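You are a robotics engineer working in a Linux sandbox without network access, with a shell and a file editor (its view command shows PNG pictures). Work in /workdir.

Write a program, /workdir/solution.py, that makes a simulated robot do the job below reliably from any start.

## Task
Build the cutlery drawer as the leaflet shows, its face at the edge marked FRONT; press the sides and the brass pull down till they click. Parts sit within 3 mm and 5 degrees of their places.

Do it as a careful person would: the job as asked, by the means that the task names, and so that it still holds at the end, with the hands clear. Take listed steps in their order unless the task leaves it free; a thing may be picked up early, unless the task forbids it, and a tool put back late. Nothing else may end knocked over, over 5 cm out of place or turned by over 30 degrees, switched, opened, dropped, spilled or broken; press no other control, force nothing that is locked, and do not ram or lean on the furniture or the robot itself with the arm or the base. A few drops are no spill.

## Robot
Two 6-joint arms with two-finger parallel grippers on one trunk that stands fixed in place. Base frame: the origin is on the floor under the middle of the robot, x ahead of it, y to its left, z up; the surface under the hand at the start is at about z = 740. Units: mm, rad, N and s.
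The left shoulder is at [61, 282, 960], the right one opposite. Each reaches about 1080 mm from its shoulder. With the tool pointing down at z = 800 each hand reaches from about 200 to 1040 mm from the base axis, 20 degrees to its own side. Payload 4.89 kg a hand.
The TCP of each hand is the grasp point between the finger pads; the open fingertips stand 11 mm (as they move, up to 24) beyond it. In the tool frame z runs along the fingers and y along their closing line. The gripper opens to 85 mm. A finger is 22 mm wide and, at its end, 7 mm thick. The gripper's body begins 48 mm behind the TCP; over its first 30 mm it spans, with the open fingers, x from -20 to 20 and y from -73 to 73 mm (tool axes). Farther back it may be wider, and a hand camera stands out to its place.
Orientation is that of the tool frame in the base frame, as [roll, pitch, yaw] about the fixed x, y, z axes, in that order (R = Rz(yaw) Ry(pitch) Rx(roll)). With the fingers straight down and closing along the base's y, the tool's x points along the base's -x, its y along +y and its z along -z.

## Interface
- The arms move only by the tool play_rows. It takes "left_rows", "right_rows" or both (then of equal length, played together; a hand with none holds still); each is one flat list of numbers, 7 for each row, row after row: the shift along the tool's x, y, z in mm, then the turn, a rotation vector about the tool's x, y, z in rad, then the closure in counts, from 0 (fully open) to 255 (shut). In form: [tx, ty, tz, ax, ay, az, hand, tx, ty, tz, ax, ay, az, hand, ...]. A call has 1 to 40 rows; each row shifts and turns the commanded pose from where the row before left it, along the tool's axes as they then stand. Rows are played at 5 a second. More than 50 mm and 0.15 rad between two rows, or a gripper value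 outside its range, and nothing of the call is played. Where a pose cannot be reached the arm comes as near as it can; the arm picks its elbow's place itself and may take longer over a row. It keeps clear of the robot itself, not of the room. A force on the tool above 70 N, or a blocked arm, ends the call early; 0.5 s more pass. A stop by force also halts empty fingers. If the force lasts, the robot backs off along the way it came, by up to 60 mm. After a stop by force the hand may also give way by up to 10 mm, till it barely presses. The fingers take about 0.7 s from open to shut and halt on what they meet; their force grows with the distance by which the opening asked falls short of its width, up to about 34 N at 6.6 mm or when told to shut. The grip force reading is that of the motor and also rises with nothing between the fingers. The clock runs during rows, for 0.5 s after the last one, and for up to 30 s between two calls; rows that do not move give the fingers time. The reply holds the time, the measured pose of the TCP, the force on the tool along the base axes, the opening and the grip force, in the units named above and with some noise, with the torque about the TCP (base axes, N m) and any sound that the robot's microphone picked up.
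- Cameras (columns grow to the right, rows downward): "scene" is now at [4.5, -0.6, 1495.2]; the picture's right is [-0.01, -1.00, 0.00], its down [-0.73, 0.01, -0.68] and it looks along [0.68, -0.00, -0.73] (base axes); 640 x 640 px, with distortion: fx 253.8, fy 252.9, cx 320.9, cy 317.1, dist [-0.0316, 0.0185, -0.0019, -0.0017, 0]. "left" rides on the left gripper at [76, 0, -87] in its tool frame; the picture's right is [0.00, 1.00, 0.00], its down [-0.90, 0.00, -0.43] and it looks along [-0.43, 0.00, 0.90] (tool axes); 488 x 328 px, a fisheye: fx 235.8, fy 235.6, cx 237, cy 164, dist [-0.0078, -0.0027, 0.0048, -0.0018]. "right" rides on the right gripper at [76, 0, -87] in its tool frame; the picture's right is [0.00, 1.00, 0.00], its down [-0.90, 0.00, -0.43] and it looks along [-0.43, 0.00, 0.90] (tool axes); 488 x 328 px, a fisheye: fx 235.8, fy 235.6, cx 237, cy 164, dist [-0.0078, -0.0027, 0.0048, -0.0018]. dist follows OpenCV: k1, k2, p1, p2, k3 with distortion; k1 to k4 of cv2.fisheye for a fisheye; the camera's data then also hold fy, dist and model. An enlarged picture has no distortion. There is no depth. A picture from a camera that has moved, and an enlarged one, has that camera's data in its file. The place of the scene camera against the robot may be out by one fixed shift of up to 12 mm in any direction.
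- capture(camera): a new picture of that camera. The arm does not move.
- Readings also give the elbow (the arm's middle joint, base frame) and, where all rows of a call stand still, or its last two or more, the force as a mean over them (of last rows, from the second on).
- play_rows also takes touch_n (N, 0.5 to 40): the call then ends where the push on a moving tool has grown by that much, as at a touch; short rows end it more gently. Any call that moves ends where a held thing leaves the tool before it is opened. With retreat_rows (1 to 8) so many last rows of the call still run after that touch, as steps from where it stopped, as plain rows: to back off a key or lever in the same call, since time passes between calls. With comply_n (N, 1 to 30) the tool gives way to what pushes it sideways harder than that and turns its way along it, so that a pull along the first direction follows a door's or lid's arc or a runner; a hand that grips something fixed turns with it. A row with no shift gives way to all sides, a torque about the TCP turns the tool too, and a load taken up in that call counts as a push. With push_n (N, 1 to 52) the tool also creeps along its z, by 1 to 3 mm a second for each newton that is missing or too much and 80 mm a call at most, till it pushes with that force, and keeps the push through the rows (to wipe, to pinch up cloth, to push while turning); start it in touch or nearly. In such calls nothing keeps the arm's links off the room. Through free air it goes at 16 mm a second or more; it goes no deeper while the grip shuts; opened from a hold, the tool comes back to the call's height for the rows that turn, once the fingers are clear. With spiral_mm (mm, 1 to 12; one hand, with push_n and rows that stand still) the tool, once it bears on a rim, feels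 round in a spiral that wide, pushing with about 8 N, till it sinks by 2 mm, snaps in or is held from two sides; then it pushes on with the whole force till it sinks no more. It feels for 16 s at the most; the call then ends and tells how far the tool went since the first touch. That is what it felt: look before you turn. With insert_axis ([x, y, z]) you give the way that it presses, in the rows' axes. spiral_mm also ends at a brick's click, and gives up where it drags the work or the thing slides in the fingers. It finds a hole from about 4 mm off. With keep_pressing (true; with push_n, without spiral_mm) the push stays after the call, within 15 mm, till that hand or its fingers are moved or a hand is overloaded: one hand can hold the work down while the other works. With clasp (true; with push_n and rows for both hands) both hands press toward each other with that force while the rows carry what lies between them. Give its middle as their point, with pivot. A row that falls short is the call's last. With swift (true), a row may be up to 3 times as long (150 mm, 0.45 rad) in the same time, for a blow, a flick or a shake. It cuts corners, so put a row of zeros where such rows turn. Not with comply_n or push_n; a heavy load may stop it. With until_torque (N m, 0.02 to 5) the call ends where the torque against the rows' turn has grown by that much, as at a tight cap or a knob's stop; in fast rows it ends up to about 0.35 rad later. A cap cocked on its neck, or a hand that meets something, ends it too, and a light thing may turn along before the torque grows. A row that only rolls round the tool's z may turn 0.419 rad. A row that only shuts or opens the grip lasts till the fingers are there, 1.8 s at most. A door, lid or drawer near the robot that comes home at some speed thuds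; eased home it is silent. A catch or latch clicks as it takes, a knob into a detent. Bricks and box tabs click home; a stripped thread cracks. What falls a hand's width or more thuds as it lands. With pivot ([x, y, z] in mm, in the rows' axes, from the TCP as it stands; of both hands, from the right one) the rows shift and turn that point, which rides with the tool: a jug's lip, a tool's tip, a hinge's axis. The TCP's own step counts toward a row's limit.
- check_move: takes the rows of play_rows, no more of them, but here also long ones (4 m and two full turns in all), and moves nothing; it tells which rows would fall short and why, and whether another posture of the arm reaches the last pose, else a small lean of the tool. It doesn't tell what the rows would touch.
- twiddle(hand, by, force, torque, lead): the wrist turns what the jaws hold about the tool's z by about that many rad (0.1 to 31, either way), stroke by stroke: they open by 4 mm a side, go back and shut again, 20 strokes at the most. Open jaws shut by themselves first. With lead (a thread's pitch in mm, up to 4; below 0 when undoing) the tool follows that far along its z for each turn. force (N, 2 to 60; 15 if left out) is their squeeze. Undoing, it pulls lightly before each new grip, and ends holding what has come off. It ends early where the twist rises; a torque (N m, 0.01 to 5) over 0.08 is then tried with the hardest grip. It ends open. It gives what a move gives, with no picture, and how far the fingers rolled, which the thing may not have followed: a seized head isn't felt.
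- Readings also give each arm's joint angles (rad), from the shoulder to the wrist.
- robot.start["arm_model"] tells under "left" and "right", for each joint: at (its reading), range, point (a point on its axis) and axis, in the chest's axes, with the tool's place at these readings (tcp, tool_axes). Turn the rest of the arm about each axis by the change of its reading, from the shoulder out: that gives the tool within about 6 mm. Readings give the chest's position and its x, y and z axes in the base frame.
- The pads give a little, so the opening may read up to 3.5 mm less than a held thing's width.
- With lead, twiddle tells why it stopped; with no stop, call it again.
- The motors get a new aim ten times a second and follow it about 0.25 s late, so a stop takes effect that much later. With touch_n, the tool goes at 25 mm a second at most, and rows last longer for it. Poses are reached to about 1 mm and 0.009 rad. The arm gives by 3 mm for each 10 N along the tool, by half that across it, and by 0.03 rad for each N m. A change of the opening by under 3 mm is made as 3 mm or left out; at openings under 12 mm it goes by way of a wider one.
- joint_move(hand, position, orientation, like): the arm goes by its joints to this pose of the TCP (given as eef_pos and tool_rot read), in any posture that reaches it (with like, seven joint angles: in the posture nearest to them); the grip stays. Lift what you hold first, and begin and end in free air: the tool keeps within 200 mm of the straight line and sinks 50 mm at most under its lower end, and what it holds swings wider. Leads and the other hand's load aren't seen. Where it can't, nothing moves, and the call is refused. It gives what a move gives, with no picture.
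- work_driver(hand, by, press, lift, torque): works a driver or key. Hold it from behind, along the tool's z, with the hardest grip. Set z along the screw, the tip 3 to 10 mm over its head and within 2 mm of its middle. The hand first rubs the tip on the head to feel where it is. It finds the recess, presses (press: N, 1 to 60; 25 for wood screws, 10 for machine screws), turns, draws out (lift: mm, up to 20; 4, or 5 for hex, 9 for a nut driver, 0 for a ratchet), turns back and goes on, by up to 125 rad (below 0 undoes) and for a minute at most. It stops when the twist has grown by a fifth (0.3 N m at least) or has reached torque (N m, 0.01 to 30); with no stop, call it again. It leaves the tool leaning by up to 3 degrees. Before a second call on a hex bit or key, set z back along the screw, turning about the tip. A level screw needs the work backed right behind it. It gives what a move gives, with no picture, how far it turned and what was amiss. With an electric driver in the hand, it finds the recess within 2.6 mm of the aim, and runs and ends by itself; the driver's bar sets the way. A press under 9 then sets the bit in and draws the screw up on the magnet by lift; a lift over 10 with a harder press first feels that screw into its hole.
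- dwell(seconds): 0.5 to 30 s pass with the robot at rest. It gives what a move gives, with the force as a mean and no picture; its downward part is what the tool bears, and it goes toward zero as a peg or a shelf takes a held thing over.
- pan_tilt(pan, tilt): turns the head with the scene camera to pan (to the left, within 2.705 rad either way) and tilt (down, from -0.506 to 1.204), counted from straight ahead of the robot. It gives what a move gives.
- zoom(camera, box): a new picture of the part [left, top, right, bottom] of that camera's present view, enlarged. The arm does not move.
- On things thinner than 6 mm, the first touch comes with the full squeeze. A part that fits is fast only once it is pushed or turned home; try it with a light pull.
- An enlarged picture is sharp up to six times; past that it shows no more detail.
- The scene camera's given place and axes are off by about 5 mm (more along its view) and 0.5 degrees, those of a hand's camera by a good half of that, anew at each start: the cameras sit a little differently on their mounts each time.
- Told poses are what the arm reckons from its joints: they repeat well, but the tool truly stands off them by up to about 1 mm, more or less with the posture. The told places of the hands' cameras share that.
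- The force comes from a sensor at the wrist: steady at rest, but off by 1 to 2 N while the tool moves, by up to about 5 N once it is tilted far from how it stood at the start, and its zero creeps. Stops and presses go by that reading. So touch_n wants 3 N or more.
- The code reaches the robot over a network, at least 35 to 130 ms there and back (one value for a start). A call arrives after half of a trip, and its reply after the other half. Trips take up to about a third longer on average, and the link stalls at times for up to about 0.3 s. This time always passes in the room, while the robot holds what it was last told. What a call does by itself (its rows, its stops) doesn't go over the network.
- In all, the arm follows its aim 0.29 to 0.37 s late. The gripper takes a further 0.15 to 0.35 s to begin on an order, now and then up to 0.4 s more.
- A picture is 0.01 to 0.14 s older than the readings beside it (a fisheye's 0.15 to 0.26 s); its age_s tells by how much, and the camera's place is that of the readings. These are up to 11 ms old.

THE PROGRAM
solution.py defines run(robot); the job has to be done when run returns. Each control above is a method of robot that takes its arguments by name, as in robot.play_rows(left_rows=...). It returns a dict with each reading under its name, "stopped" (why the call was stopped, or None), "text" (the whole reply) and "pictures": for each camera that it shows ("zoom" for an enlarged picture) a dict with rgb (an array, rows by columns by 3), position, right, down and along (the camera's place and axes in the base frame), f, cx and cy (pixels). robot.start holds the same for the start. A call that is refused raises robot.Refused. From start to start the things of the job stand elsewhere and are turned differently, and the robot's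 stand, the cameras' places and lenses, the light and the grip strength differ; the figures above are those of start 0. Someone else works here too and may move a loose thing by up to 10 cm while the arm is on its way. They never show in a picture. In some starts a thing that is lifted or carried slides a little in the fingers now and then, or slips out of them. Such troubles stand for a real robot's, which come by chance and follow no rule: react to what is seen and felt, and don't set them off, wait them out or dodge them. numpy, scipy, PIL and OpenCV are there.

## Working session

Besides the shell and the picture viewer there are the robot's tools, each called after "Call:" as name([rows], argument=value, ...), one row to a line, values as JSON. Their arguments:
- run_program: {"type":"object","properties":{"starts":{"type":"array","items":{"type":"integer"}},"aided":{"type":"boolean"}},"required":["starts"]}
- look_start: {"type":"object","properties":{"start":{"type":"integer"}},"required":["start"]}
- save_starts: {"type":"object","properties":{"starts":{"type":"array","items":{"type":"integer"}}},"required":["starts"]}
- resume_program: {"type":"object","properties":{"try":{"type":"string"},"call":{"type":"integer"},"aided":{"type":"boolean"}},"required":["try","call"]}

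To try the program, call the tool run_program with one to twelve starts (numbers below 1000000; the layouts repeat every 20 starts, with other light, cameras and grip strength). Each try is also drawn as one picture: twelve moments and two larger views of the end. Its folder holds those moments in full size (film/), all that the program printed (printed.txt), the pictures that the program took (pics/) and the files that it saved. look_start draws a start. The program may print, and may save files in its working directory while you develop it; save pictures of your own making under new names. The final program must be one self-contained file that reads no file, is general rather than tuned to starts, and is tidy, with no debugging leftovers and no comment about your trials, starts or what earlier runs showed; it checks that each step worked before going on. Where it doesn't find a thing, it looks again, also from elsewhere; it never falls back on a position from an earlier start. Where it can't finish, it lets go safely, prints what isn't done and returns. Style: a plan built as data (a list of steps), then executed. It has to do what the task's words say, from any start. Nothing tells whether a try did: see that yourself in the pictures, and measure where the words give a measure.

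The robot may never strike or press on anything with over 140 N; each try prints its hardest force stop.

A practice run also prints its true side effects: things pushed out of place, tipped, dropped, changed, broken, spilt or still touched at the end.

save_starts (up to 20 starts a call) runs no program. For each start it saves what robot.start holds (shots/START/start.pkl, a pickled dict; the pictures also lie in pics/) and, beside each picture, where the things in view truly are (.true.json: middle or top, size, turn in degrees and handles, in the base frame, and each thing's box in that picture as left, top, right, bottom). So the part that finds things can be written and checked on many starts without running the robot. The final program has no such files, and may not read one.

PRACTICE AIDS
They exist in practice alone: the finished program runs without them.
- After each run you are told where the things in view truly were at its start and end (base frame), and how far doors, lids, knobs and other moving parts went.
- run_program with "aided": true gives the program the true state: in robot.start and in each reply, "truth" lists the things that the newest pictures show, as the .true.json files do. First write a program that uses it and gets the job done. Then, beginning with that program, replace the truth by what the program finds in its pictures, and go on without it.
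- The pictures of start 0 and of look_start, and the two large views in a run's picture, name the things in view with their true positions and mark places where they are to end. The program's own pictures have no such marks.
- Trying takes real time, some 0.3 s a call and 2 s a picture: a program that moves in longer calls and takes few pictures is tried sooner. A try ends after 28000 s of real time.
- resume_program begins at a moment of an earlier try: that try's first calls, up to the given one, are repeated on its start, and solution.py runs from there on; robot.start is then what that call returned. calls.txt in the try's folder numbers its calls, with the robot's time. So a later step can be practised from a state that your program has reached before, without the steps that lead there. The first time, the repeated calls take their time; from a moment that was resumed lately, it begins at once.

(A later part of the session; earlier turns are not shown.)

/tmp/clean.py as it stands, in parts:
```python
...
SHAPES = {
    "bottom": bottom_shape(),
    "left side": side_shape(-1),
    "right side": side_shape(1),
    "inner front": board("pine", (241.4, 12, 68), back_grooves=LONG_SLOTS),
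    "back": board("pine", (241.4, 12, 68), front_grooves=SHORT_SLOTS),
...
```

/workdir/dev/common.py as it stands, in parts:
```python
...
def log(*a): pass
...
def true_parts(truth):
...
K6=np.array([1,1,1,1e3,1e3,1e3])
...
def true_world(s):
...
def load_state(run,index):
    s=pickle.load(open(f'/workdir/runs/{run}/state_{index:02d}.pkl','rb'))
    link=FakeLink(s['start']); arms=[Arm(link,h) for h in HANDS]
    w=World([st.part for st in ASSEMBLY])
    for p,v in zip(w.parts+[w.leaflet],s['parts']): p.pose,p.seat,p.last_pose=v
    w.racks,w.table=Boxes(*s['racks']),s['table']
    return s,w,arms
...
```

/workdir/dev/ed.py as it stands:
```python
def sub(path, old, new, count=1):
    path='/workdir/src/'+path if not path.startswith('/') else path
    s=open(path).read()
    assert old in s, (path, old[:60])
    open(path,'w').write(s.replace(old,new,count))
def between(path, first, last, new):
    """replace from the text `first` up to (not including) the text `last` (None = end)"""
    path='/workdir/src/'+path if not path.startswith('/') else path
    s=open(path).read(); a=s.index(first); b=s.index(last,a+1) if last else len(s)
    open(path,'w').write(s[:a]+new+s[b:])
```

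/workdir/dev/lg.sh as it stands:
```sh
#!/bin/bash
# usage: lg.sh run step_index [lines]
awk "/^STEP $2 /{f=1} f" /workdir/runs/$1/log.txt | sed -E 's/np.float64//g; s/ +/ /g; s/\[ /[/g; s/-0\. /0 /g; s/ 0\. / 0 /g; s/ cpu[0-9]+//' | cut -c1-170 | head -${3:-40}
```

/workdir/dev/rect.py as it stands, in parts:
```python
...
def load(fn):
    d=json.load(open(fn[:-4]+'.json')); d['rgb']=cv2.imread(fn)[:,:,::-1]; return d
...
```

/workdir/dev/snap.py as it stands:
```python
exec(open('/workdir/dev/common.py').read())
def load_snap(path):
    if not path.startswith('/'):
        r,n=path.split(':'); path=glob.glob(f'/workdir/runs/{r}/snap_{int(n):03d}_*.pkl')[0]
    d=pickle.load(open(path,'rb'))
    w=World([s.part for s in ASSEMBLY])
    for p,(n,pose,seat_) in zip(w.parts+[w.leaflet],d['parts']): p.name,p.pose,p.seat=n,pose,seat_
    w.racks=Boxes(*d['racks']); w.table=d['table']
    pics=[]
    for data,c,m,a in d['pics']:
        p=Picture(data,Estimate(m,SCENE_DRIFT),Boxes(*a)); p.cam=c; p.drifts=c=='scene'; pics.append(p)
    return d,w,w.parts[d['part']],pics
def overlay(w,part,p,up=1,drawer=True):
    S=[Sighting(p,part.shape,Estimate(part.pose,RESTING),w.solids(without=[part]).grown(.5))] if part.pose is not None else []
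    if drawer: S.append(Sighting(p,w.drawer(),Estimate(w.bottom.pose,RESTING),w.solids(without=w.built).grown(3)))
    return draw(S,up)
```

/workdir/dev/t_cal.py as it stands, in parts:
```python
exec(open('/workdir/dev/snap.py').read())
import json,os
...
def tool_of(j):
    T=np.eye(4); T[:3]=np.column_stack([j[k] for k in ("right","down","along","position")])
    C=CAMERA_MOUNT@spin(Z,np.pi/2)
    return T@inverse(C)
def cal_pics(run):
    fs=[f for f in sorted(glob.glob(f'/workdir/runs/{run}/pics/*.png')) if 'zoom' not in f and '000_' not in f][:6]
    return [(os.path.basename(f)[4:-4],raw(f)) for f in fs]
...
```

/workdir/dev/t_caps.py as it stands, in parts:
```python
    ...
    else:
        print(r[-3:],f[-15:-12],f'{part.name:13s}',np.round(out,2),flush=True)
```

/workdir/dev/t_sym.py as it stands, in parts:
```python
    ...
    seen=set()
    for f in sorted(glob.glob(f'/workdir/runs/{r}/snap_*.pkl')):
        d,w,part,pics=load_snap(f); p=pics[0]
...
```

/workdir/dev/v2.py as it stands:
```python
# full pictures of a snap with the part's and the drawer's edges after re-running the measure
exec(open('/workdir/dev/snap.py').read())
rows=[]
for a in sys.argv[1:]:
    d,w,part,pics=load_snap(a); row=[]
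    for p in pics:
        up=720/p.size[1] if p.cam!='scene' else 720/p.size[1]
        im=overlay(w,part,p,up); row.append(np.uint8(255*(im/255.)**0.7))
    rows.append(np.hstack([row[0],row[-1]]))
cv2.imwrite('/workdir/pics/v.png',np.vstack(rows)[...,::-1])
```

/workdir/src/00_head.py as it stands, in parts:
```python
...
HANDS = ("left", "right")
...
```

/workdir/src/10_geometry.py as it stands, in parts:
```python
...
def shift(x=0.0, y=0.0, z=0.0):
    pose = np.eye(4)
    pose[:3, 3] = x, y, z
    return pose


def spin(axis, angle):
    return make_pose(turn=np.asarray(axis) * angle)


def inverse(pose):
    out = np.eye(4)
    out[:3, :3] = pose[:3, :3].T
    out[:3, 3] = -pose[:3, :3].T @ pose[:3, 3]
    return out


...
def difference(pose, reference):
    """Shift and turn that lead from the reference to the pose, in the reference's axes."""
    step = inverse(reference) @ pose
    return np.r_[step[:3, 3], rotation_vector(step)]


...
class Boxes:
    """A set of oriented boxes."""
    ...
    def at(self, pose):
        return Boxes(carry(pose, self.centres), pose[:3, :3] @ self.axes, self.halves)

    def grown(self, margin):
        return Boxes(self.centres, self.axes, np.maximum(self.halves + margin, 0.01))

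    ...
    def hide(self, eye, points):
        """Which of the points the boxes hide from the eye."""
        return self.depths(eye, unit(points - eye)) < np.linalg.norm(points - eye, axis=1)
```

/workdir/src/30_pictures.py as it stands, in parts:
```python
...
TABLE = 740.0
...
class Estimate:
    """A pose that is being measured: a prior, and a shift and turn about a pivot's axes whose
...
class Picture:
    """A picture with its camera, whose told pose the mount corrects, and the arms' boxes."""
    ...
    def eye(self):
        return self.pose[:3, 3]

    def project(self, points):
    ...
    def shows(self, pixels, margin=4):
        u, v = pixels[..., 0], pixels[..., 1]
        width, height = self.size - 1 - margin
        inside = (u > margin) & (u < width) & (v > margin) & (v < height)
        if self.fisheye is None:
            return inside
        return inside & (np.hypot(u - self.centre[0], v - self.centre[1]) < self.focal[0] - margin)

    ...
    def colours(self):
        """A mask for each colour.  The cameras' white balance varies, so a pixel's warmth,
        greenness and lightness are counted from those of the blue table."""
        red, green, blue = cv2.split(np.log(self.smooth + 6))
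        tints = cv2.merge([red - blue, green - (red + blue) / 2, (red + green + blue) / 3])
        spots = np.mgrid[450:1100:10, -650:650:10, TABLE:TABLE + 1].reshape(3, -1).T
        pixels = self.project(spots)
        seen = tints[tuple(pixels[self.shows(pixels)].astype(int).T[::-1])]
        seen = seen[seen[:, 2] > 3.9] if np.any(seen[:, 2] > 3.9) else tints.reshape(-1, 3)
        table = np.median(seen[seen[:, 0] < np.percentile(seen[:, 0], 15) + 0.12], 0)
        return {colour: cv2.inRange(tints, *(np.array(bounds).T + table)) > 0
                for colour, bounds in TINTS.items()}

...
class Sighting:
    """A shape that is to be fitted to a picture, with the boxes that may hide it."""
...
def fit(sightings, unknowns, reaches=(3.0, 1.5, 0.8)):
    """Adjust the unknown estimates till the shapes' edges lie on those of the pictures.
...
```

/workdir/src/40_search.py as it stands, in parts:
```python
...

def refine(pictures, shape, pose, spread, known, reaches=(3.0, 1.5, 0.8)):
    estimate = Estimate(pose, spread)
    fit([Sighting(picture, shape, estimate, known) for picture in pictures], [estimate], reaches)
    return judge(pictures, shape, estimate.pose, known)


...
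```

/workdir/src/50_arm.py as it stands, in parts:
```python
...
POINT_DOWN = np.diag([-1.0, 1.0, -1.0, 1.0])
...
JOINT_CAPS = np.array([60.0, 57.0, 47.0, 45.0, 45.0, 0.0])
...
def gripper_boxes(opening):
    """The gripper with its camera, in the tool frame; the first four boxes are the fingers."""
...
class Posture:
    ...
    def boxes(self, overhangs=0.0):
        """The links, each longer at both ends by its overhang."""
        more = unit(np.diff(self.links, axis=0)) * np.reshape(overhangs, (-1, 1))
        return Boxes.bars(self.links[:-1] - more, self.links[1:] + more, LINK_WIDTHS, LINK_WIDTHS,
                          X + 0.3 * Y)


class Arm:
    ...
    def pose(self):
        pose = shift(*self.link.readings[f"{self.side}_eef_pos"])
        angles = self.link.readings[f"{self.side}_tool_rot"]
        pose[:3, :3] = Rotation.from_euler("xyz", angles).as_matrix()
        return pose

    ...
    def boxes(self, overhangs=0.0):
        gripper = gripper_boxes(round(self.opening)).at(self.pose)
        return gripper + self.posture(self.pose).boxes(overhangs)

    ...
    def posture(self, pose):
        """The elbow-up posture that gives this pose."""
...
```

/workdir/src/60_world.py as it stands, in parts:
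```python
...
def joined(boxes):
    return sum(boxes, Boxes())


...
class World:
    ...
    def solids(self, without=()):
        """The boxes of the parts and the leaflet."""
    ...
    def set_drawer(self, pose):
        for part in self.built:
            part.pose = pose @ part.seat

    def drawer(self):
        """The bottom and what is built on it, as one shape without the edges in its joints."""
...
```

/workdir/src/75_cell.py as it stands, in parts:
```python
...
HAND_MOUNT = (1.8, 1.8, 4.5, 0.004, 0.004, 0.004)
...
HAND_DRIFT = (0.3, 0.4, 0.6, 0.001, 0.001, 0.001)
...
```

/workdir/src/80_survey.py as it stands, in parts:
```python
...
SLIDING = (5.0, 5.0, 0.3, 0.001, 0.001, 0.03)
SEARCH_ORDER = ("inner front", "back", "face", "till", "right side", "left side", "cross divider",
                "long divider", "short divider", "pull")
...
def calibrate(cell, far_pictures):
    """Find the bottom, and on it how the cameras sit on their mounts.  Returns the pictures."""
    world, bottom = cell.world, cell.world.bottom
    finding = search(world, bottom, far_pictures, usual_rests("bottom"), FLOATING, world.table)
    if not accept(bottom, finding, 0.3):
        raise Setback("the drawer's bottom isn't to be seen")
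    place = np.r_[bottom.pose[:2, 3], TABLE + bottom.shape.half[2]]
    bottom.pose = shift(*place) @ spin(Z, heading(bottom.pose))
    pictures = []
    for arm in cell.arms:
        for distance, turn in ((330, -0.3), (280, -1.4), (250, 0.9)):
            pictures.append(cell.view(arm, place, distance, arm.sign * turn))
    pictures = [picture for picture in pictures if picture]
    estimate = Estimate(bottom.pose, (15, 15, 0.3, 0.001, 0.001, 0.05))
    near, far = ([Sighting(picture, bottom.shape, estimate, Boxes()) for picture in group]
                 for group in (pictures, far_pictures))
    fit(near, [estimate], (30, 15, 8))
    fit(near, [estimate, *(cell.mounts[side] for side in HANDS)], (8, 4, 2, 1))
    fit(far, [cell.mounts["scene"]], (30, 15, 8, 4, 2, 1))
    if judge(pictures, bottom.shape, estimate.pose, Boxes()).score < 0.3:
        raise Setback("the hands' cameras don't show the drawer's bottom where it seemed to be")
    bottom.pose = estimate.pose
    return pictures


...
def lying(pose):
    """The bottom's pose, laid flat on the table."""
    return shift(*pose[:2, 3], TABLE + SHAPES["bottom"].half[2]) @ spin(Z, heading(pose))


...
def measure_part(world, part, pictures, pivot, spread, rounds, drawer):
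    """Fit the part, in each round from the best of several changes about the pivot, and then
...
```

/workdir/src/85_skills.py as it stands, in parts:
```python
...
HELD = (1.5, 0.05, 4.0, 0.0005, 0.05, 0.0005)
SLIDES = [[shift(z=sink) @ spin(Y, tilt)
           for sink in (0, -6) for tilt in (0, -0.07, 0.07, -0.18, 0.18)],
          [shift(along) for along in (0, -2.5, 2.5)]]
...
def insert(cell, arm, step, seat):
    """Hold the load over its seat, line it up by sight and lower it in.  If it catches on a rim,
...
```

```bash
cd /workdir && bash dev/lg.sh 022_start133 2 60 | grep -v 'confirm\|get_clear\|build_in\|pressing\|scores' | cut -c1-130 | head -48; python3 dev/v2.py 022_start133:52 022_start133:55
```

```text
STEP 2 #38 left side
[94s #38] pick left side
transfer left 0.5448858312877887
[114s #49] insert left left side 
 drawer 0.92
 part 0.56 [4.9 0 2. -0.1 -117.2 -0.2] err None drawer [-0.4 0.6 -0.9] err None
 drawer 0.59
 part 0.48 [-0.2 0 -2. -0.1 -37.9 -0.5] err None drawer [-0.2 0.1 -0.5] err None
 drawer 0.62
 part 0.48 [2.3 0 -0.1 0.2 -9.8 -0.2] err None drawer [0.3 -0.4 -0.2] err None
 drawer 0.63
 part 0.50 [2.7 0 0.9 0.1 -16.5 0 ] err None drawer [-0.1 0.2 -0.1] err None
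 drawer 0.64
 part 0.49 [3.3 0 1.6 0.2 -34. -0.1] err None drawer [0.1 -0.2 -0.1] err None
 reach [-0.4 0.1 -0.3 1.2 -7.4 -4.6]
 rim 9 force [0.2 -0.1 13.3] [0.22, 0.29, 0.06] None
 short 12.5 (0, 0)
 drawer 0.65
 part 0.43 [0.7 0 1.5 0 -65.2 -0.1] err None drawer [0.1 0 1.2] err None
 drawer 0.67
 part 0.57 [-1.6 0 -1.3 0.1 -46.4 -0.3] err None drawer [0. 0.2 -0.9] err None
 drawer 0.68
 part 0.60 [3.5 0 1.5 0.1 -45.3 -0.2] err None drawer [0.1 -0.2 0.2] err None
 drawer 0.69
 part 0.61 [-2.9 0 0.5 0 -47. 0.1] err None drawer [0.1 -0.2 0.4] err None
 drawer 0.70
 part 0.67 [-1.4 0 0 0.1 -49.3 -0.1] err None drawer [0.4 -0.1 -0.4] err None
 reach [0.4 0.7 -0.3 2.1 1.5 -3.5]
 rim 9 force [-1.8 0.3 11. ] [0.27, 0.02, 0.25] None
 short 11.7 (0, 0)
 drawer 0.81
 part 0.70 [-1.6 0 -2.8 0.1 5.8 0.1] err None drawer [-0.5 0 0.2] err None
 drawer 0.69
 part 0.69 [-1.4 0 3.9 0.1 -62.9 0.1] err None drawer [-0.2 -0.2 0 ] err None
 drawer 0.69
 part 0.78 [-3.1 0 -1.5 0 2.6 0 ] err None drawer [-0.3 0.5 1. ] err None
 drawer 0.69
 part 0.80 [-0.4 0 0.1 0 -4.6 0 ] err None drawer [0.2 -0.1 -0.3] err None
 reach [-0.6 0.3 0.2 4.3 1.4 1.6]
 rim 9 force [-1.8 0.7 10.5] [0.35, 0.39, 0.18] None
 short 10.8 (0, 1.5)
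 drawer 0.71
 part 0.72 [0.9 0 1.2 0 -34.1 0 ] err None drawer [0.2 -0.5 0.2] err None
 drawer 0.68
 part 0.80 [-2.8 0 -1.5 0 13.4 0.2] err None drawer [0.2 0 -0.5] err None
 drawer 0.68
 part 0.82 [-0.1 0 -0.5 0 6.9 0 ] err None drawer [-0.4 0 0.1] err None
 drawer 0.68Traceback (most recent call last):
  File "/workdir/dev/v2.py", line 5, in <module>
    d,w,part,pics=load_snap(a); row=[]
                  ~~~~~~~~~^^^
  File "<string>", line 4, in load_snap
IndexError: list index out of range
```

View /workdir/pics/v.png

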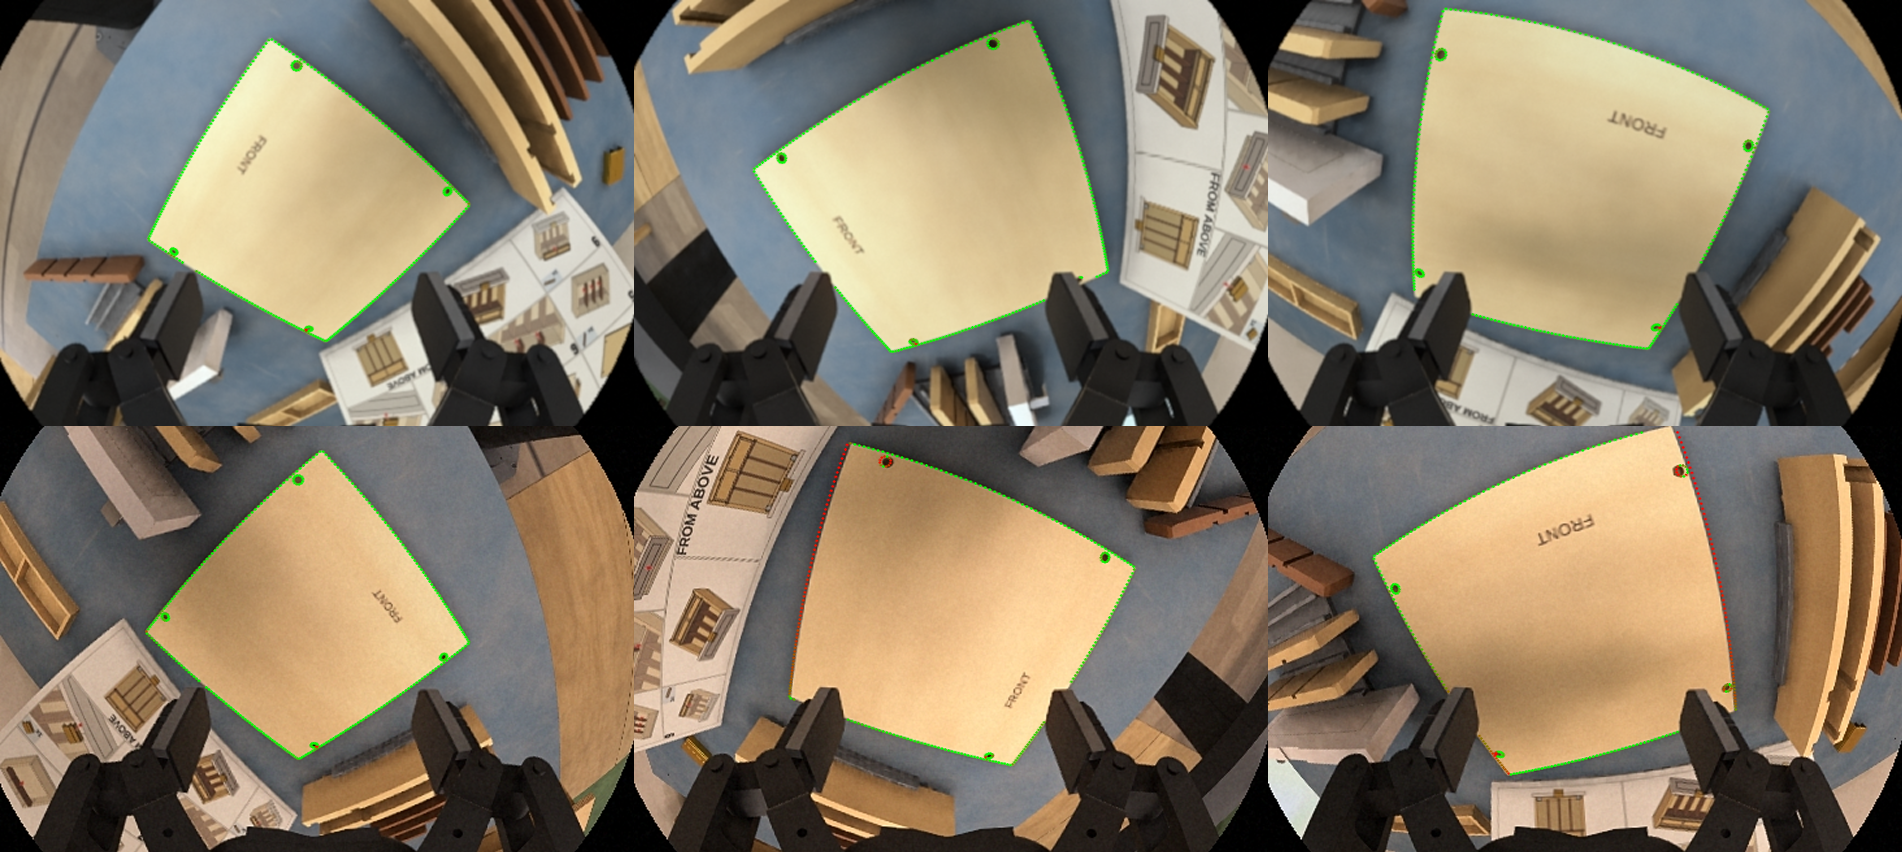

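```bash
cd /workdir && export OMP_NUM_THREADS=1 OPENBLAS_NUM_THREADS=1; ls runs/022_start133 | grep 'snap_0[4-9]'| tr '\n' ' '; cat > dev/v5.py <<'E'
# snaps with the pose that the NEXT snap starts from replaced by this snap's fit; hand + scene
exec(open('/workdir/dev/snap.py').read())
rows=[]
for a in sys.argv[1:]:
    d,w,part,pics=load_snap(a); row=[]
    tool=d['tools'][HANDS.index(pics[0].cam)]
    print(a,'hold',(difference(POINT_DOWN@inverse(tool)@part.pose,np.eye(4))*K6).round(0),'tool z',tool[:3,2])
    for p in (pics[0],pics[-1]):
        row.append(overlay(w,part,p,420/p.size[1]))
    rows.append(np.hstack(row))
rows+= [0*rows[0]]*(len(rows)%2)
cv2.imwrite('/workdir/pics/v.png',np.vstack([np.hstack(rows[i:i+2]) for i in range(0,len(rows),2)])[...,::-1])
E
python3 dev/v5.py $(ls runs/022_start133/snap_0[5-9]*measure.pkl | sed -n '1p;2p;5p;6p;8p;10p' | sed 's#^#/workdir/#')
```

```text
snap_043_confirm.pkl snap_045_confirm.pkl snap_052_measure.pkl snap_057_measure.pkl snap_061_measure.pkl snap_064_measure.pkl snap_067_measure.pkl snap_076_measure.pkl snap_080_measure.pkl snap_083_measure.pkl snap_087_measure.pkl snap_092_measure.pkl /workdir/runs/022_start133/snap_052_measure.pkl hold [ -1.  -0. -26.  -0.   2.   0.] tool z [ 0.  0. -1.]
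/workdir/runs/022_start133/snap_057_measure.pkl hold [   4.   -0.  -25.   -0. -115.   -0.] tool z [ 0.12 -0.03 -0.99]
/workdir/runs/022_start133/snap_067_measure.pkl hold [   9.   -0.  -25.    0. -179.   -1.] tool z [ 0.17 -0.04 -0.98]
/workdir/runs/022_start133/snap_076_measure.pkl hold [  12.   -0.  -23.    0. -213.   -1.] tool z [ 0.2  -0.05 -0.98]
/workdir/runs/022_start133/snap_083_measure.pkl hold [  11.   -0.  -23.    0. -325.   -1.] tool z [ 0.31 -0.07 -0.95]
/workdir/runs/022_start133/snap_092_measure.pkl hold [  11.   -0.  -21.    1. -417.   -1.] tool z [ 0.4  -0.09 -0.91]
```

View /workdir/pics/v.png

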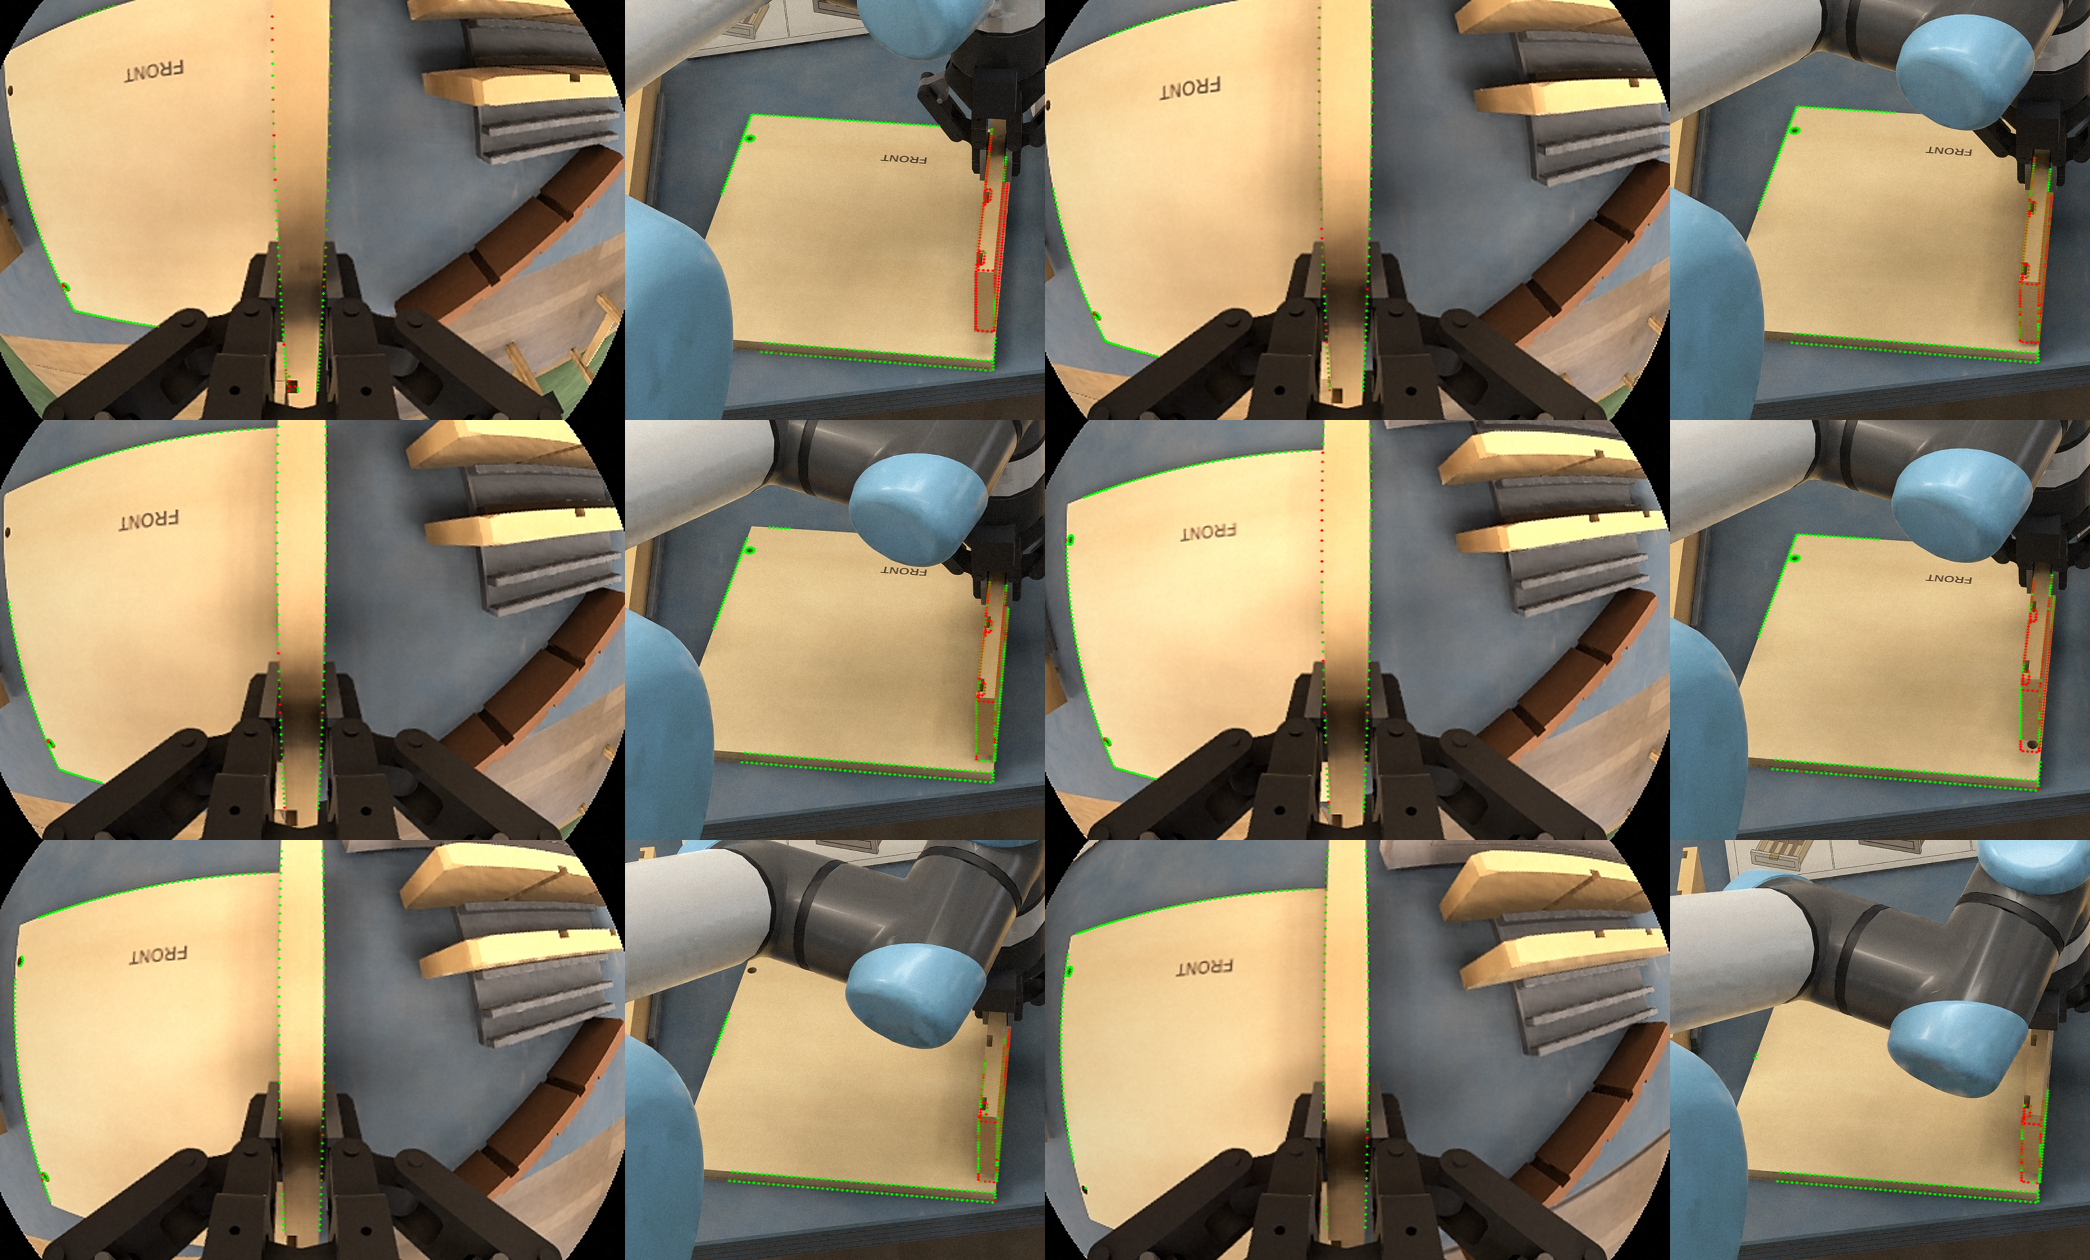

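```bash
cd /workdir && export OMP_NUM_THREADS=1 OPENBLAS_NUM_THREADS=1; cat > dev/t_cal2.py <<'E'
__name__='x'
exec(open('/workdir/dev/t_cal.py').read())
def calib(raws,bottom,spread):
    mounts={h:Estimate(np.eye(4),HAND_MOUNT) for h in HANDS}
    pics=[Picture(j,mounts[c],gripper_boxes(85).at(tool_of(j))) for c,j in raws]
    e=Estimate(bottom,(15,15,.3,.001,.001,.05))
    near=[Sighting(p,SHAPES['bottom'],e,Boxes()) for p in pics]
    if spread is None: fit(near,[e,*mounts.values()],(8,4,2,1))
    else:
        fit(near,[e,*mounts.values()],(8,4))
        for s_ in near: s_.estimate=Estimate(e.pose,spread)
        fit(near,[*(s_.estimate for s_ in near),*mounts.values()],(4,2,1))
    return mounts
V=[None,(.5,.5,.5,.0005,.0005,.001),(1,1,.7,.001,.001,.002),(1.5,1.5,1,.0005,.0005,.001)]
R=[]
for run in sys.argv[1:]:
    s,w,arms=load_state(run,1); raws=cal_pics(run)
    ms=[calib(raws,w.bottom.pose,v) for v in V]
    ref={h:[] for h in HANDS}
    for f in sorted(glob.glob(f'/workdir/runs/{run}/snap_*measure.pkl'))[::2]:
        d,w2,part,pics=load_snap(f); p=pics[0]
        if len(w2.built)<4 or np.linalg.norm(part.pose[:2,3]-w2.bottom.pose[:2,3])>200 or len(ref[p.cam])>4: continue
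        m=Estimate(s['mounts'][p.cam],(8,8,8,.03,.03,.03)); p.mount=m
        sh,kn=w2.drawer(),w2.solids(without=w2.built).grown(3)
        fit([Sighting(p,sh,Estimate(lying(w2.bottom.pose),SLIDING),kn)],[m],(5,3,1.5,.8))
        ref[p.cam].append(difference(m.pose,np.eye(4)))
    for h in HANDS:
        if len(ref[h])<2: continue
        r=np.median(ref[h],0); es=[(difference(m[h].pose,np.eye(4))-r)*K6 for m in ms]; R.append(es)
        print(run[-3:],h[0],'ref',(r*K6).round(1),'scat',(np.std(ref[h],0)*K6).round(1)[3:],*[e.round(1)[3:] for e in es],flush=True)
print(np.sqrt((np.array(R)**2).mean(0)))
E
python3 dev/t_cal2.py 022_start{125,126,128,129,131,132,133,137,138}
```

```text
125 l ref [ 1.7 -1.9  1.7 -1.4  2.4 -0.8] scat [3.2 3.4 1.5] [2.5 1.3 1.3] [1.5 0.7 1.5] [1.5 0.7 1.5] [1.4 0.5 1.4]
125 r ref [-2.2  1.2  1.7  5.1  0.2  3.3] scat [3.1 1.9 1. ] [ 2.2 -0.4 -1.9] [ 1.6 -0.5 -1. ] [ 1.4 -0.5 -1.1] [ 1.4 -0.4 -0.9]
126 l ref [ 0.8 -2.4 -0.2  2.6  3.2 -0.5] scat [1.4 0.5 0.9] [1.3 0.8 0.7] [ 1.4  0.4 -0.5] [ 1.4  0.2 -0.5] [ 1.3  0.2 -0.6]
126 r ref [ 0.9 -2.5  2.1  3.6 -3.3 -5.3] scat [1.9 1.  1.8] [-0.8  2.9 -0.7] [-0.7  2.2 -1.7] [-0.7  2.  -1.4] [-0.7  2.1 -1.7]
128 l ref [ 0.6 -2.9  3.5  1.5  3.2 -2.4] scat [1.5 3.  1.6] [-3.1 -1.   0.3] [-1.2 -1.7  1.3] [-0.9 -1.8  1.3] [-0.8 -1.8  1.2]
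128 r ref [ 1.7 -0.1  5.6  1.3 -2.1 -0.9] scat [0.9 3.  1.3] [-0.6  0.4  1.3] [-0.4  0.   2.3] [-0.4  0.   2.1] [-0.4 -0.   2.3]
129 l ref [-0.6 -0.2  0.6 -5.9  0.2  0.5] scat [1.9 1.8 0.8] [ 3.3 -0.1 -1.2] [ 3.1 -0.  -1.2] [ 3.1 -0.  -1.2] [ 3.1 -0.  -1.2]
129 r ref [ 1.2  2.4 -7.   1.  -0.   0.3] scat [1.9 2.8 1.8] [-2.3  2.2  0.7] [-1.5  1.9  0.7] [-1.4  1.9  0.6] [-1.3  1.9  0.6]
131 l ref [ 0.7 -3.   7.1  0.8 -1.7  1.6] scat [0.7 1.2 1.1] [3.  0.1 0.1] [ 1.9 -1.6  3.2] [ 1.8 -1.3  3. ] [ 1.8 -1.4  3.3]
131 r ref [-0.  -0.5 -0.   4.9 -4.5 -6.4] scat [0.4 0.7 0.7] [-10.9   3.1   0.6] [-2.9  0.9  2.9] [-2.9  1.   3. ] [-2.8  1.   2.9]
132 l ref [ 4.3 -0.3  2.1 -3.9 -6.8  3. ] scat [1.2 1.6 1.4] [2.8 5.7 0.6] [1.8 6.1 0.7] [1.8 6.1 0.4] [1.8 5.9 0.7]
132 r ref [ 2.8  1.5 -4.7 -2.6  1.2 -7.1] scat [2.8 1.8 1.5] [-0.1  1.3 -1.2] [-0.8  1.  -1.3] [-0.8  0.9 -1. ] [-0.8  0.9 -1.4]
133 l ref [ 0.7  0.   5.   2.   2.3 -1.7] scat [1.5 4.2 1. ] [-0.9 -3.3 -0.4] [-1.2 -2.3 -0.5] [-1.3 -2.2 -0.4] [-1.3 -2.2 -0.5]
133 r ref [-1.8  3.4 -0.6  0.8 -3.3 -2.3] scat [2.1 1.9 1.9] [-0.2  2.3  0.6] [-2.5  0.6 -0.3] [-2.7  0.5 -0.2] [-2.8  0.5 -0.3]
137 l ref [ 0.2  0.2 13.1  0.3  3.1 -0.7] scat [2.4 1.2 0.6] [ 0.5 -0.9 -0.7] [-0.4  0.7  0.2] [-0.4  0.7  0.4] [-0.5  0.9  0.3]
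137 r ref [ 2.8  3.1 -4.4 -1.8  4.1  2.8] scat [1.6 1.9 1.6] [ 0.2 -2.3  0.7] [ 0.1 -1.7  1.4] [-0.  -1.7  1.2] [ 0.  -1.8  1.4]
138 l ref [-0.3 -1.2  0.2 -2.4  3.2 -6.4] scat [1.4 2.5 1.7] [5.1 1.8 0.5] [ 2.1  1.3 -0.2] [1.8 1.1 0.2] [ 1.6  1.4 -0.2]
138 r ref [ 2.2 -0.6  0.  -2.6 -5.4  0.6] scat [2.4 1.7 1.1] [1.7 3.4 1.7] [1.6 2.8 1.2] [1.5 2.8 1. ] [1.5 2.5 1.1]
[[0.7  0.74 0.52 3.37 2.33 0.97]
 [0.58 0.63 0.31 1.69 2.   1.49]
 [0.64 0.66 0.31 1.65 1.97 1.4 ]
 [0.71 0.71 0.31 1.63 1.94 1.49]]
```

```bash
cd /workdir && export OMP_NUM_THREADS=1 OPENBLAS_NUM_THREADS=1; cat > dev/t_col.py <<'E'
exec(open('/workdir/dev/snap.py').read())
import json
s,w,arms=load_state('022_start131',16)
j=json.load(open('/workdir/runs/022_start131/pics/437_zoom.json')); j['rgb']=cv2.imread('/workdir/runs/022_start131/pics/437_zoom.png')[...,::-1].copy()
p=Picture(j,Estimate(s['mounts']['scene'],HAND_DRIFT),Boxes())
red, green, blue = cv2.split(np.log(p.smooth + 6))
tints = cv2.merge([red - blue, green - (red + blue) / 2, (red + green + blue) / 3])
k=p.size[0]/700
for n,(u,v) in dict(table=(100,600),table2=(640,250),top=(165,275),front=(380,500),walnut=(230,255),face=(380,430),elbow=(530,100)).items(): print(n,tints[int(v*k),int(u*k)])
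spots = np.mgrid[450:1100:10, -650:650:10, TABLE:TABLE + 1].reshape(3, -1).T
pixels = p.project(spots)
seen = tints[tuple(pixels[p.shows(pixels)].astype(int).T[::-1])]
seen = seen[seen[:, 2] > 3.9]
print(np.median(seen[seen[:, 0] < np.percentile(seen[:, 0], 15) + 0.12], 0), np.percentile(seen[:,0],[5,15,25,35,50]))
E
python3 dev/t_col.py
```

```text
table [-0.03 -0.01  4.83]
table2 [-0.02  0.    4.63]
top [0.67 0.08 5.19]
front [0.73 0.07 4.44]
walnut [0.99 0.01 4.43]
face [ 0.3  -0.02  4.87]
elbow [-0.3   0.07  5.06]
[-0.22  0.05  4.75] [-0.29 -0.17 -0.05 -0.02  0.16]
```

```bash
cd /workdir && export OMP_NUM_THREADS=1 OPENBLAS_NUM_THREADS=1; cp -r src /tmp/src_before_c7; python3 - <<'E'
import sys; sys.path.insert(0,'/workdir/dev')
from ed import *
sub('30_pictures.py','''        pixels = self.project(spots)
        seen = tints[tuple(pixels[self.shows(pixels)].astype(int).T[::-1])]
''','''        spots = spots[self.shows(self.project(spots))]
        pixels = self.project(spots[~self.arms.hide(self.eye, spots)])
        seen = tints[tuple(pixels.astype(int).T[::-1])]
''')
sub('80_survey.py','''    fit(near, [estimate], (30, 15, 8))
    fit(near, [estimate, *(cell.mounts[side] for side in HANDS)], (8, 4, 2, 1))
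    fit(far, [cell.mounts["scene"]], (30, 15, 8, 4, 2, 1))
''','''    mounts = [cell.mounts[side] for side in HANDS]
    fit(near, [estimate], (30, 15, 8))
    fit(near, [estimate, *mounts], (8, 4, 2))
    for sighting in near:
        sighting.estimate = Estimate(estimate.pose, POSTURE_ERROR)
    fit(near, [*(sighting.estimate for sighting in near), *mounts], (4, 2, 1))
    fit(far, [cell.mounts["scene"]], (30, 15, 8, 4, 2, 1))
''')
sub('80_survey.py','''SEARCH_ORDER =''','''POSTURE_ERROR = (0.7, 0.7, 0.6, 0.0005, 0.0005, 0.001)
SEARCH_ORDER =''')
sub('40_search.py','''def refine(pictures, shape, pose, spread, known, reaches=(3.0, 1.5, 0.8)):
    estimate = Estimate(pose, spread)
    fit([Sighting(picture, shape, estimate, known) for picture in pictures], [estimate], reaches)
    return''','''def refine(pictures, shape, pose, spread, known, reaches=(3.0, 1.5, 0.8), mounts=()):
    estimate = Estimate(pose, spread)
    sightings = [Sighting(picture, shape, estimate, known) for picture in pictures]
    fit(sightings, [estimate, *mounts], reaches)
    return''')
E
cat > dev/t_m2.py <<'E'
# variants of the held measure, against the truth of aided runs (or scores only)
exec(open('/workdir/dev/snap.py').read())
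ARMS=true_world(20)[1]
def terr(name,pose,truth):
    return min([pose[:3,3]-P[:3,3] for n,P,t in true_parts(truth) if n==name],key=np.linalg.norm)
def md(world,pictures,free):
    shape, before = world.drawer(), lying(world.bottom.pose)
    known = world.solids(without=world.built).grown(3)
    f = refine(pictures, shape, before, SLIDING, known, (5.0, 2.5, 1.2, 0.8), free)
    world.set_drawer(lying(f.pose)); e=Estimate(world.bottom.pose, SLIDING)
    return f.score,[Sighting(p, shape, e, known) for p in pictures]
V=[(0.05,0,HAND_DRIFT),(1.0,1,HAND_DRIFT),(1.0,1,(.4,.5,.7,.002,.002,.0015)),(0.5,1,(.4,.5,.7,.002,.002,.0015))]
R=[]
for r in sys.argv[1:]:
  fs=sorted(glob.glob(f'/workdir/runs/{r}/snap_*.pkl'),key=lambda f:int(f.split('_')[-2]))
  for i,f in enumerate(fs):
    if not (f.endswith('measure.pkl') and fs[i-1].endswith('confirm.pkl')): continue
    out=[]
    for sy,pre,drift in V:
        d,w,part,pics=load_snap(f)
        if np.linalg.norm(part.pose[:2,3]-w.bottom.pose[:2,3])>200: break
        tool=d['tools'][HANDS.index(pics[0].cam)]
        m=Estimate(pics[0].mount.pose,drift); g=len(gripper_boxes(20))
        for p in pics:
            if p.cam!='scene': p.mount=m
            B=p.arms; p.arms=joined(B[k*(g+6):k*(g+6)+g]+ARMS[k].posture(d['tools'][k]).boxes(JOINT_CAPS) for k in (0,1))
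        pivot = tool @ shift(z=6) @ spin(Y, np.arctan2(tool[2, 0], tool[2, 2]))
        ds,dr=md(w,pics,[pics[-1].mount] if pre else [])
        b=part.pose
        sc=measure_part(w,part,pics,pivot,(HELD[0],sy,*HELD[2:]),SLIDES,dr)
        if d['truth']: e=(terr(part.name,part.pose,d['truth'])-terr('bottom',w.bottom.pose,d['truth']))@part.pose[:3,:3]
        else: e=difference(part.pose,b)[:3]
        out.append(np.r_[ds,sc,e])
    else:
        print(r[-3:],f[-15:-12],f'{part.name:13s}',*[f'| {o[0]:.2f} {o[1]:.2f} {o[2]:4.1f} {o[3]:4.1f} {o[4]:4.1f}' for o in out],flush=True); R.append(out)
R=np.array(R); print(np.sqrt((R**2).mean(0))); print(np.median(np.abs(R),0))
E
(python3 dev/t_m2.py 021_start{101,102,103,104,106} > /tmp/a.txt &  python3 dev/t_m2.py 021_start{107,110,114,117,119} > /tmp/b.txt; wait); tail -8 /tmp/a.txt; tail -8 /tmp/b.txt; grep '^1\(06\|17\|07\)' /tmp/a.txt /tmp/b.txt -h | cut -c1-130
```

```text
[[0.83 0.73 0.43 0.63 0.69]
 [0.85 0.8  0.43 0.65 0.72]
 [0.85 0.8  0.4  0.63 0.66]
 [0.85 0.8  0.4  0.63 0.66]]
[[0.84 0.73 0.3  0.52 0.5 ]
 [0.86 0.8  0.24 0.5  0.56]
 [0.86 0.8  0.24 0.51 0.51]
 [0.86 0.8  0.24 0.5  0.51]]
[[0.84 0.72 0.52 0.57 0.61]
 [0.87 0.81 0.49 0.61 0.53]
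 [0.87 0.81 0.48 0.57 0.53]
 [0.87 0.81 0.48 0.57 0.53]]
[[0.83 0.73 0.47 0.3  0.43]
 [0.88 0.8  0.37 0.27 0.37]
 [0.88 0.8  0.37 0.27 0.41]
 [0.88 0.8  0.39 0.27 0.4 ]]
106 090 left side     | 0.84 0.67  0.4 -1.1  0.2 | 0.84 0.88  0.8 -0.4 -0.7 | 0.84 0.88  0.8 -0.5 -0.6 | 0.84 0.88  0.8 -0.5 -0.6
106 126 right side    | 0.88 0.86 -0.6 -0.1  0.3 | 0.88 0.89 -0.7 -0.0  0.4 | 0.88 0.89 -0.7  0.0  0.4 | 0.88 0.89 -0.7  0.0  0.4
106 159 inner front   | 0.80 0.67  0.1 -0.6  0.4 | 0.89 0.85  0.1 -0.6  0.4 | 0.89 0.85  0.1 -0.6  0.4 | 0.89 0.85  0.1 -0.6  0.4
106 186 back          | 0.84 0.71  0.3 -1.0  0.5 | 0.88 0.76  0.2 -1.1  0.6 | 0.88 0.76  0.2 -1.1  0.6 | 0.88 0.76  0.2 -1.1  0.6
106 248 cross divider | 0.77 0.76  0.7 -1.0  0.5 | 0.83 0.80  0.6 -1.0  0.5 | 0.83 0.80  0.6 -0.9  0.4 | 0.83 0.80  0.6 -0.9  0.4
106 275 long divider  | 0.78 0.68 -0.9  0.0  1.2 | 0.79 0.74 -0.0  0.0  1.3 | 0.79 0.74  0.0 -0.1  1.2 | 0.79 0.74  0.0 -0.1  1.2
106 305 long divider  | 0.75 0.69 -0.7  0.1  0.6 | 0.76 0.81 -0.7  0.1  0.7 | 0.76 0.81 -0.6  0.1  0.7 | 0.76 0.81 -0.6  0.1  0.7
106 335 long divider  | 0.70 0.67 -0.1  0.6  1.4 | 0.71 0.75 -0.1  0.6  1.4 | 0.71 0.75 -0.0  0.5  1.3 | 0.71 0.75 -0.1  0.5  1.4
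107 077 left side     | 0.91 0.86 -0.1  0.3  0.2 | 0.92 0.86 -0.2  0.2  0.3 | 0.92 0.86 -0.2  0.3  0.2 | 0.92 0.86 -0.2  0.3  0.2
107 110 right side    | 0.89 0.80  0.9 -0.3  0.1 | 0.91 0.83  1.0 -0.4 -0.0 | 0.91 0.83  0.9 -0.2  0.2 | 0.91 0.83  0.9 -0.2  0.1
107 142 inner front   | 0.81 0.76  0.1 -0.5  0.7 | 0.88 0.80  0.2 -0.5  0.7 | 0.88 0.80  0.1 -0.6  0.8 | 0.88 0.80  0.1 -0.6  0.8
107 170 back          | 0.86 0.75 -0.3 -1.3  0.3 | 0.92 0.79 -0.2 -1.4  0.3 | 0.92 0.79 -0.2 -1.2  0.2 | 0.92 0.79 -0.2 -1.2  0.2
107 228 cross divider | 0.86 0.62 -0.4 -1.2 -0.4 | 0.92 0.76 -0.4 -1.5 -0.1 | 0.92 0.76 -0.4 -1.4 -0.3 | 0.92 0.76 -0.4 -1.4 -0.3
107 256 long divider  | 0.83 0.73  0.0 -0.1  0.3 | 0.84 0.78 -0.0 -0.2  0.5 | 0.84 0.78 -0.0 -0.2  0.4 | 0.84 0.78 -0.0 -0.2  0.4
107 286 long divider  | 0.80 0.71  1.1  0.3  0.2 | 0.82 0.72  1.1  0.3  0.2 | 0.82 0.72  1.1  0.3  0.1 | 0.82 0.72  1.1  0.3  0.1
107 317 long divider  | 0.74 0.63  0.0 -0.1 -0.7 | 0.77 0.81  0.0 -0.1 -0.7 | 0.77 0.81  0.0 -0.1 -0.7 | 0.77 0.81  0.0 -0.1 -0.7
117 085 left side     | 0.83 0.68  0.5 -0.0  0.7 | 0.90 0.82  0.5 -0.1  0.7 | 0.90 0.82  0.6 -0.2  0.8 | 0.90 0.82  0.5 -0.2  0.8
117 139 right side    | 0.92 0.59  0.6 -0.8  1.0 | 0.94 0.80  0.7 -1.0  1.3 | 0.94 0.80  0.7 -0.9  1.2 | 0.94 0.80  0.6 -0.9  1.2
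117 176 inner front   | 0.88 0.70  0.5 -0.1 -0.2 | 0.89 0.79  0.5 -0.2 -0.3 | 0.89 0.79  0.4 -0.2 -0.2 | 0.89 0.79  0.4 -0.2 -0.2
117 201 back          | 0.76 0.76 -0.8 -1.7 -0.1 | 0.90 0.81 -0.8 -1.9 -0.2 | 0.90 0.81 -0.8 -1.7 -0.1 | 0.90 0.81 -0.8 -1.7 -0.1
117 236 cross divider | 0.81 0.63 -0.6 -0.4 -1.4 | 0.91 0.84 -0.6  0.6 -0.5 | 0.91 0.84 -0.6  0.4 -0.7 | 0.91 0.84 -0.6  0.4 -0.7
117 299 long divider  | 0.77 0.56  0.2 -0.5  0.9 | 0.80 0.79 -0.3  0.2  0.2 | 0.80 0.79 -0.1 -0.0  0.4 | 0.80 0.79 -0.1 -0.0  0.4
117 382 long divider  | 0.78 0.49  0.3 -0.1  0.8 | 0.79 0.78 -0.3  0.9 -0.3 | 0.79 0.78 -0.2  0.8 -0.2 | 0.79 0.78 -0.2  0.8 -0.2
117 412 long divider  | 0.74 0.51  0.7 -0.8  0.8 | 0.75 0.79 -0.1  0.3 -0.4 | 0.75 0.79  0.1  0.1 -0.1 | 0.75 0.80 -0.2  0.2 -0.3
```

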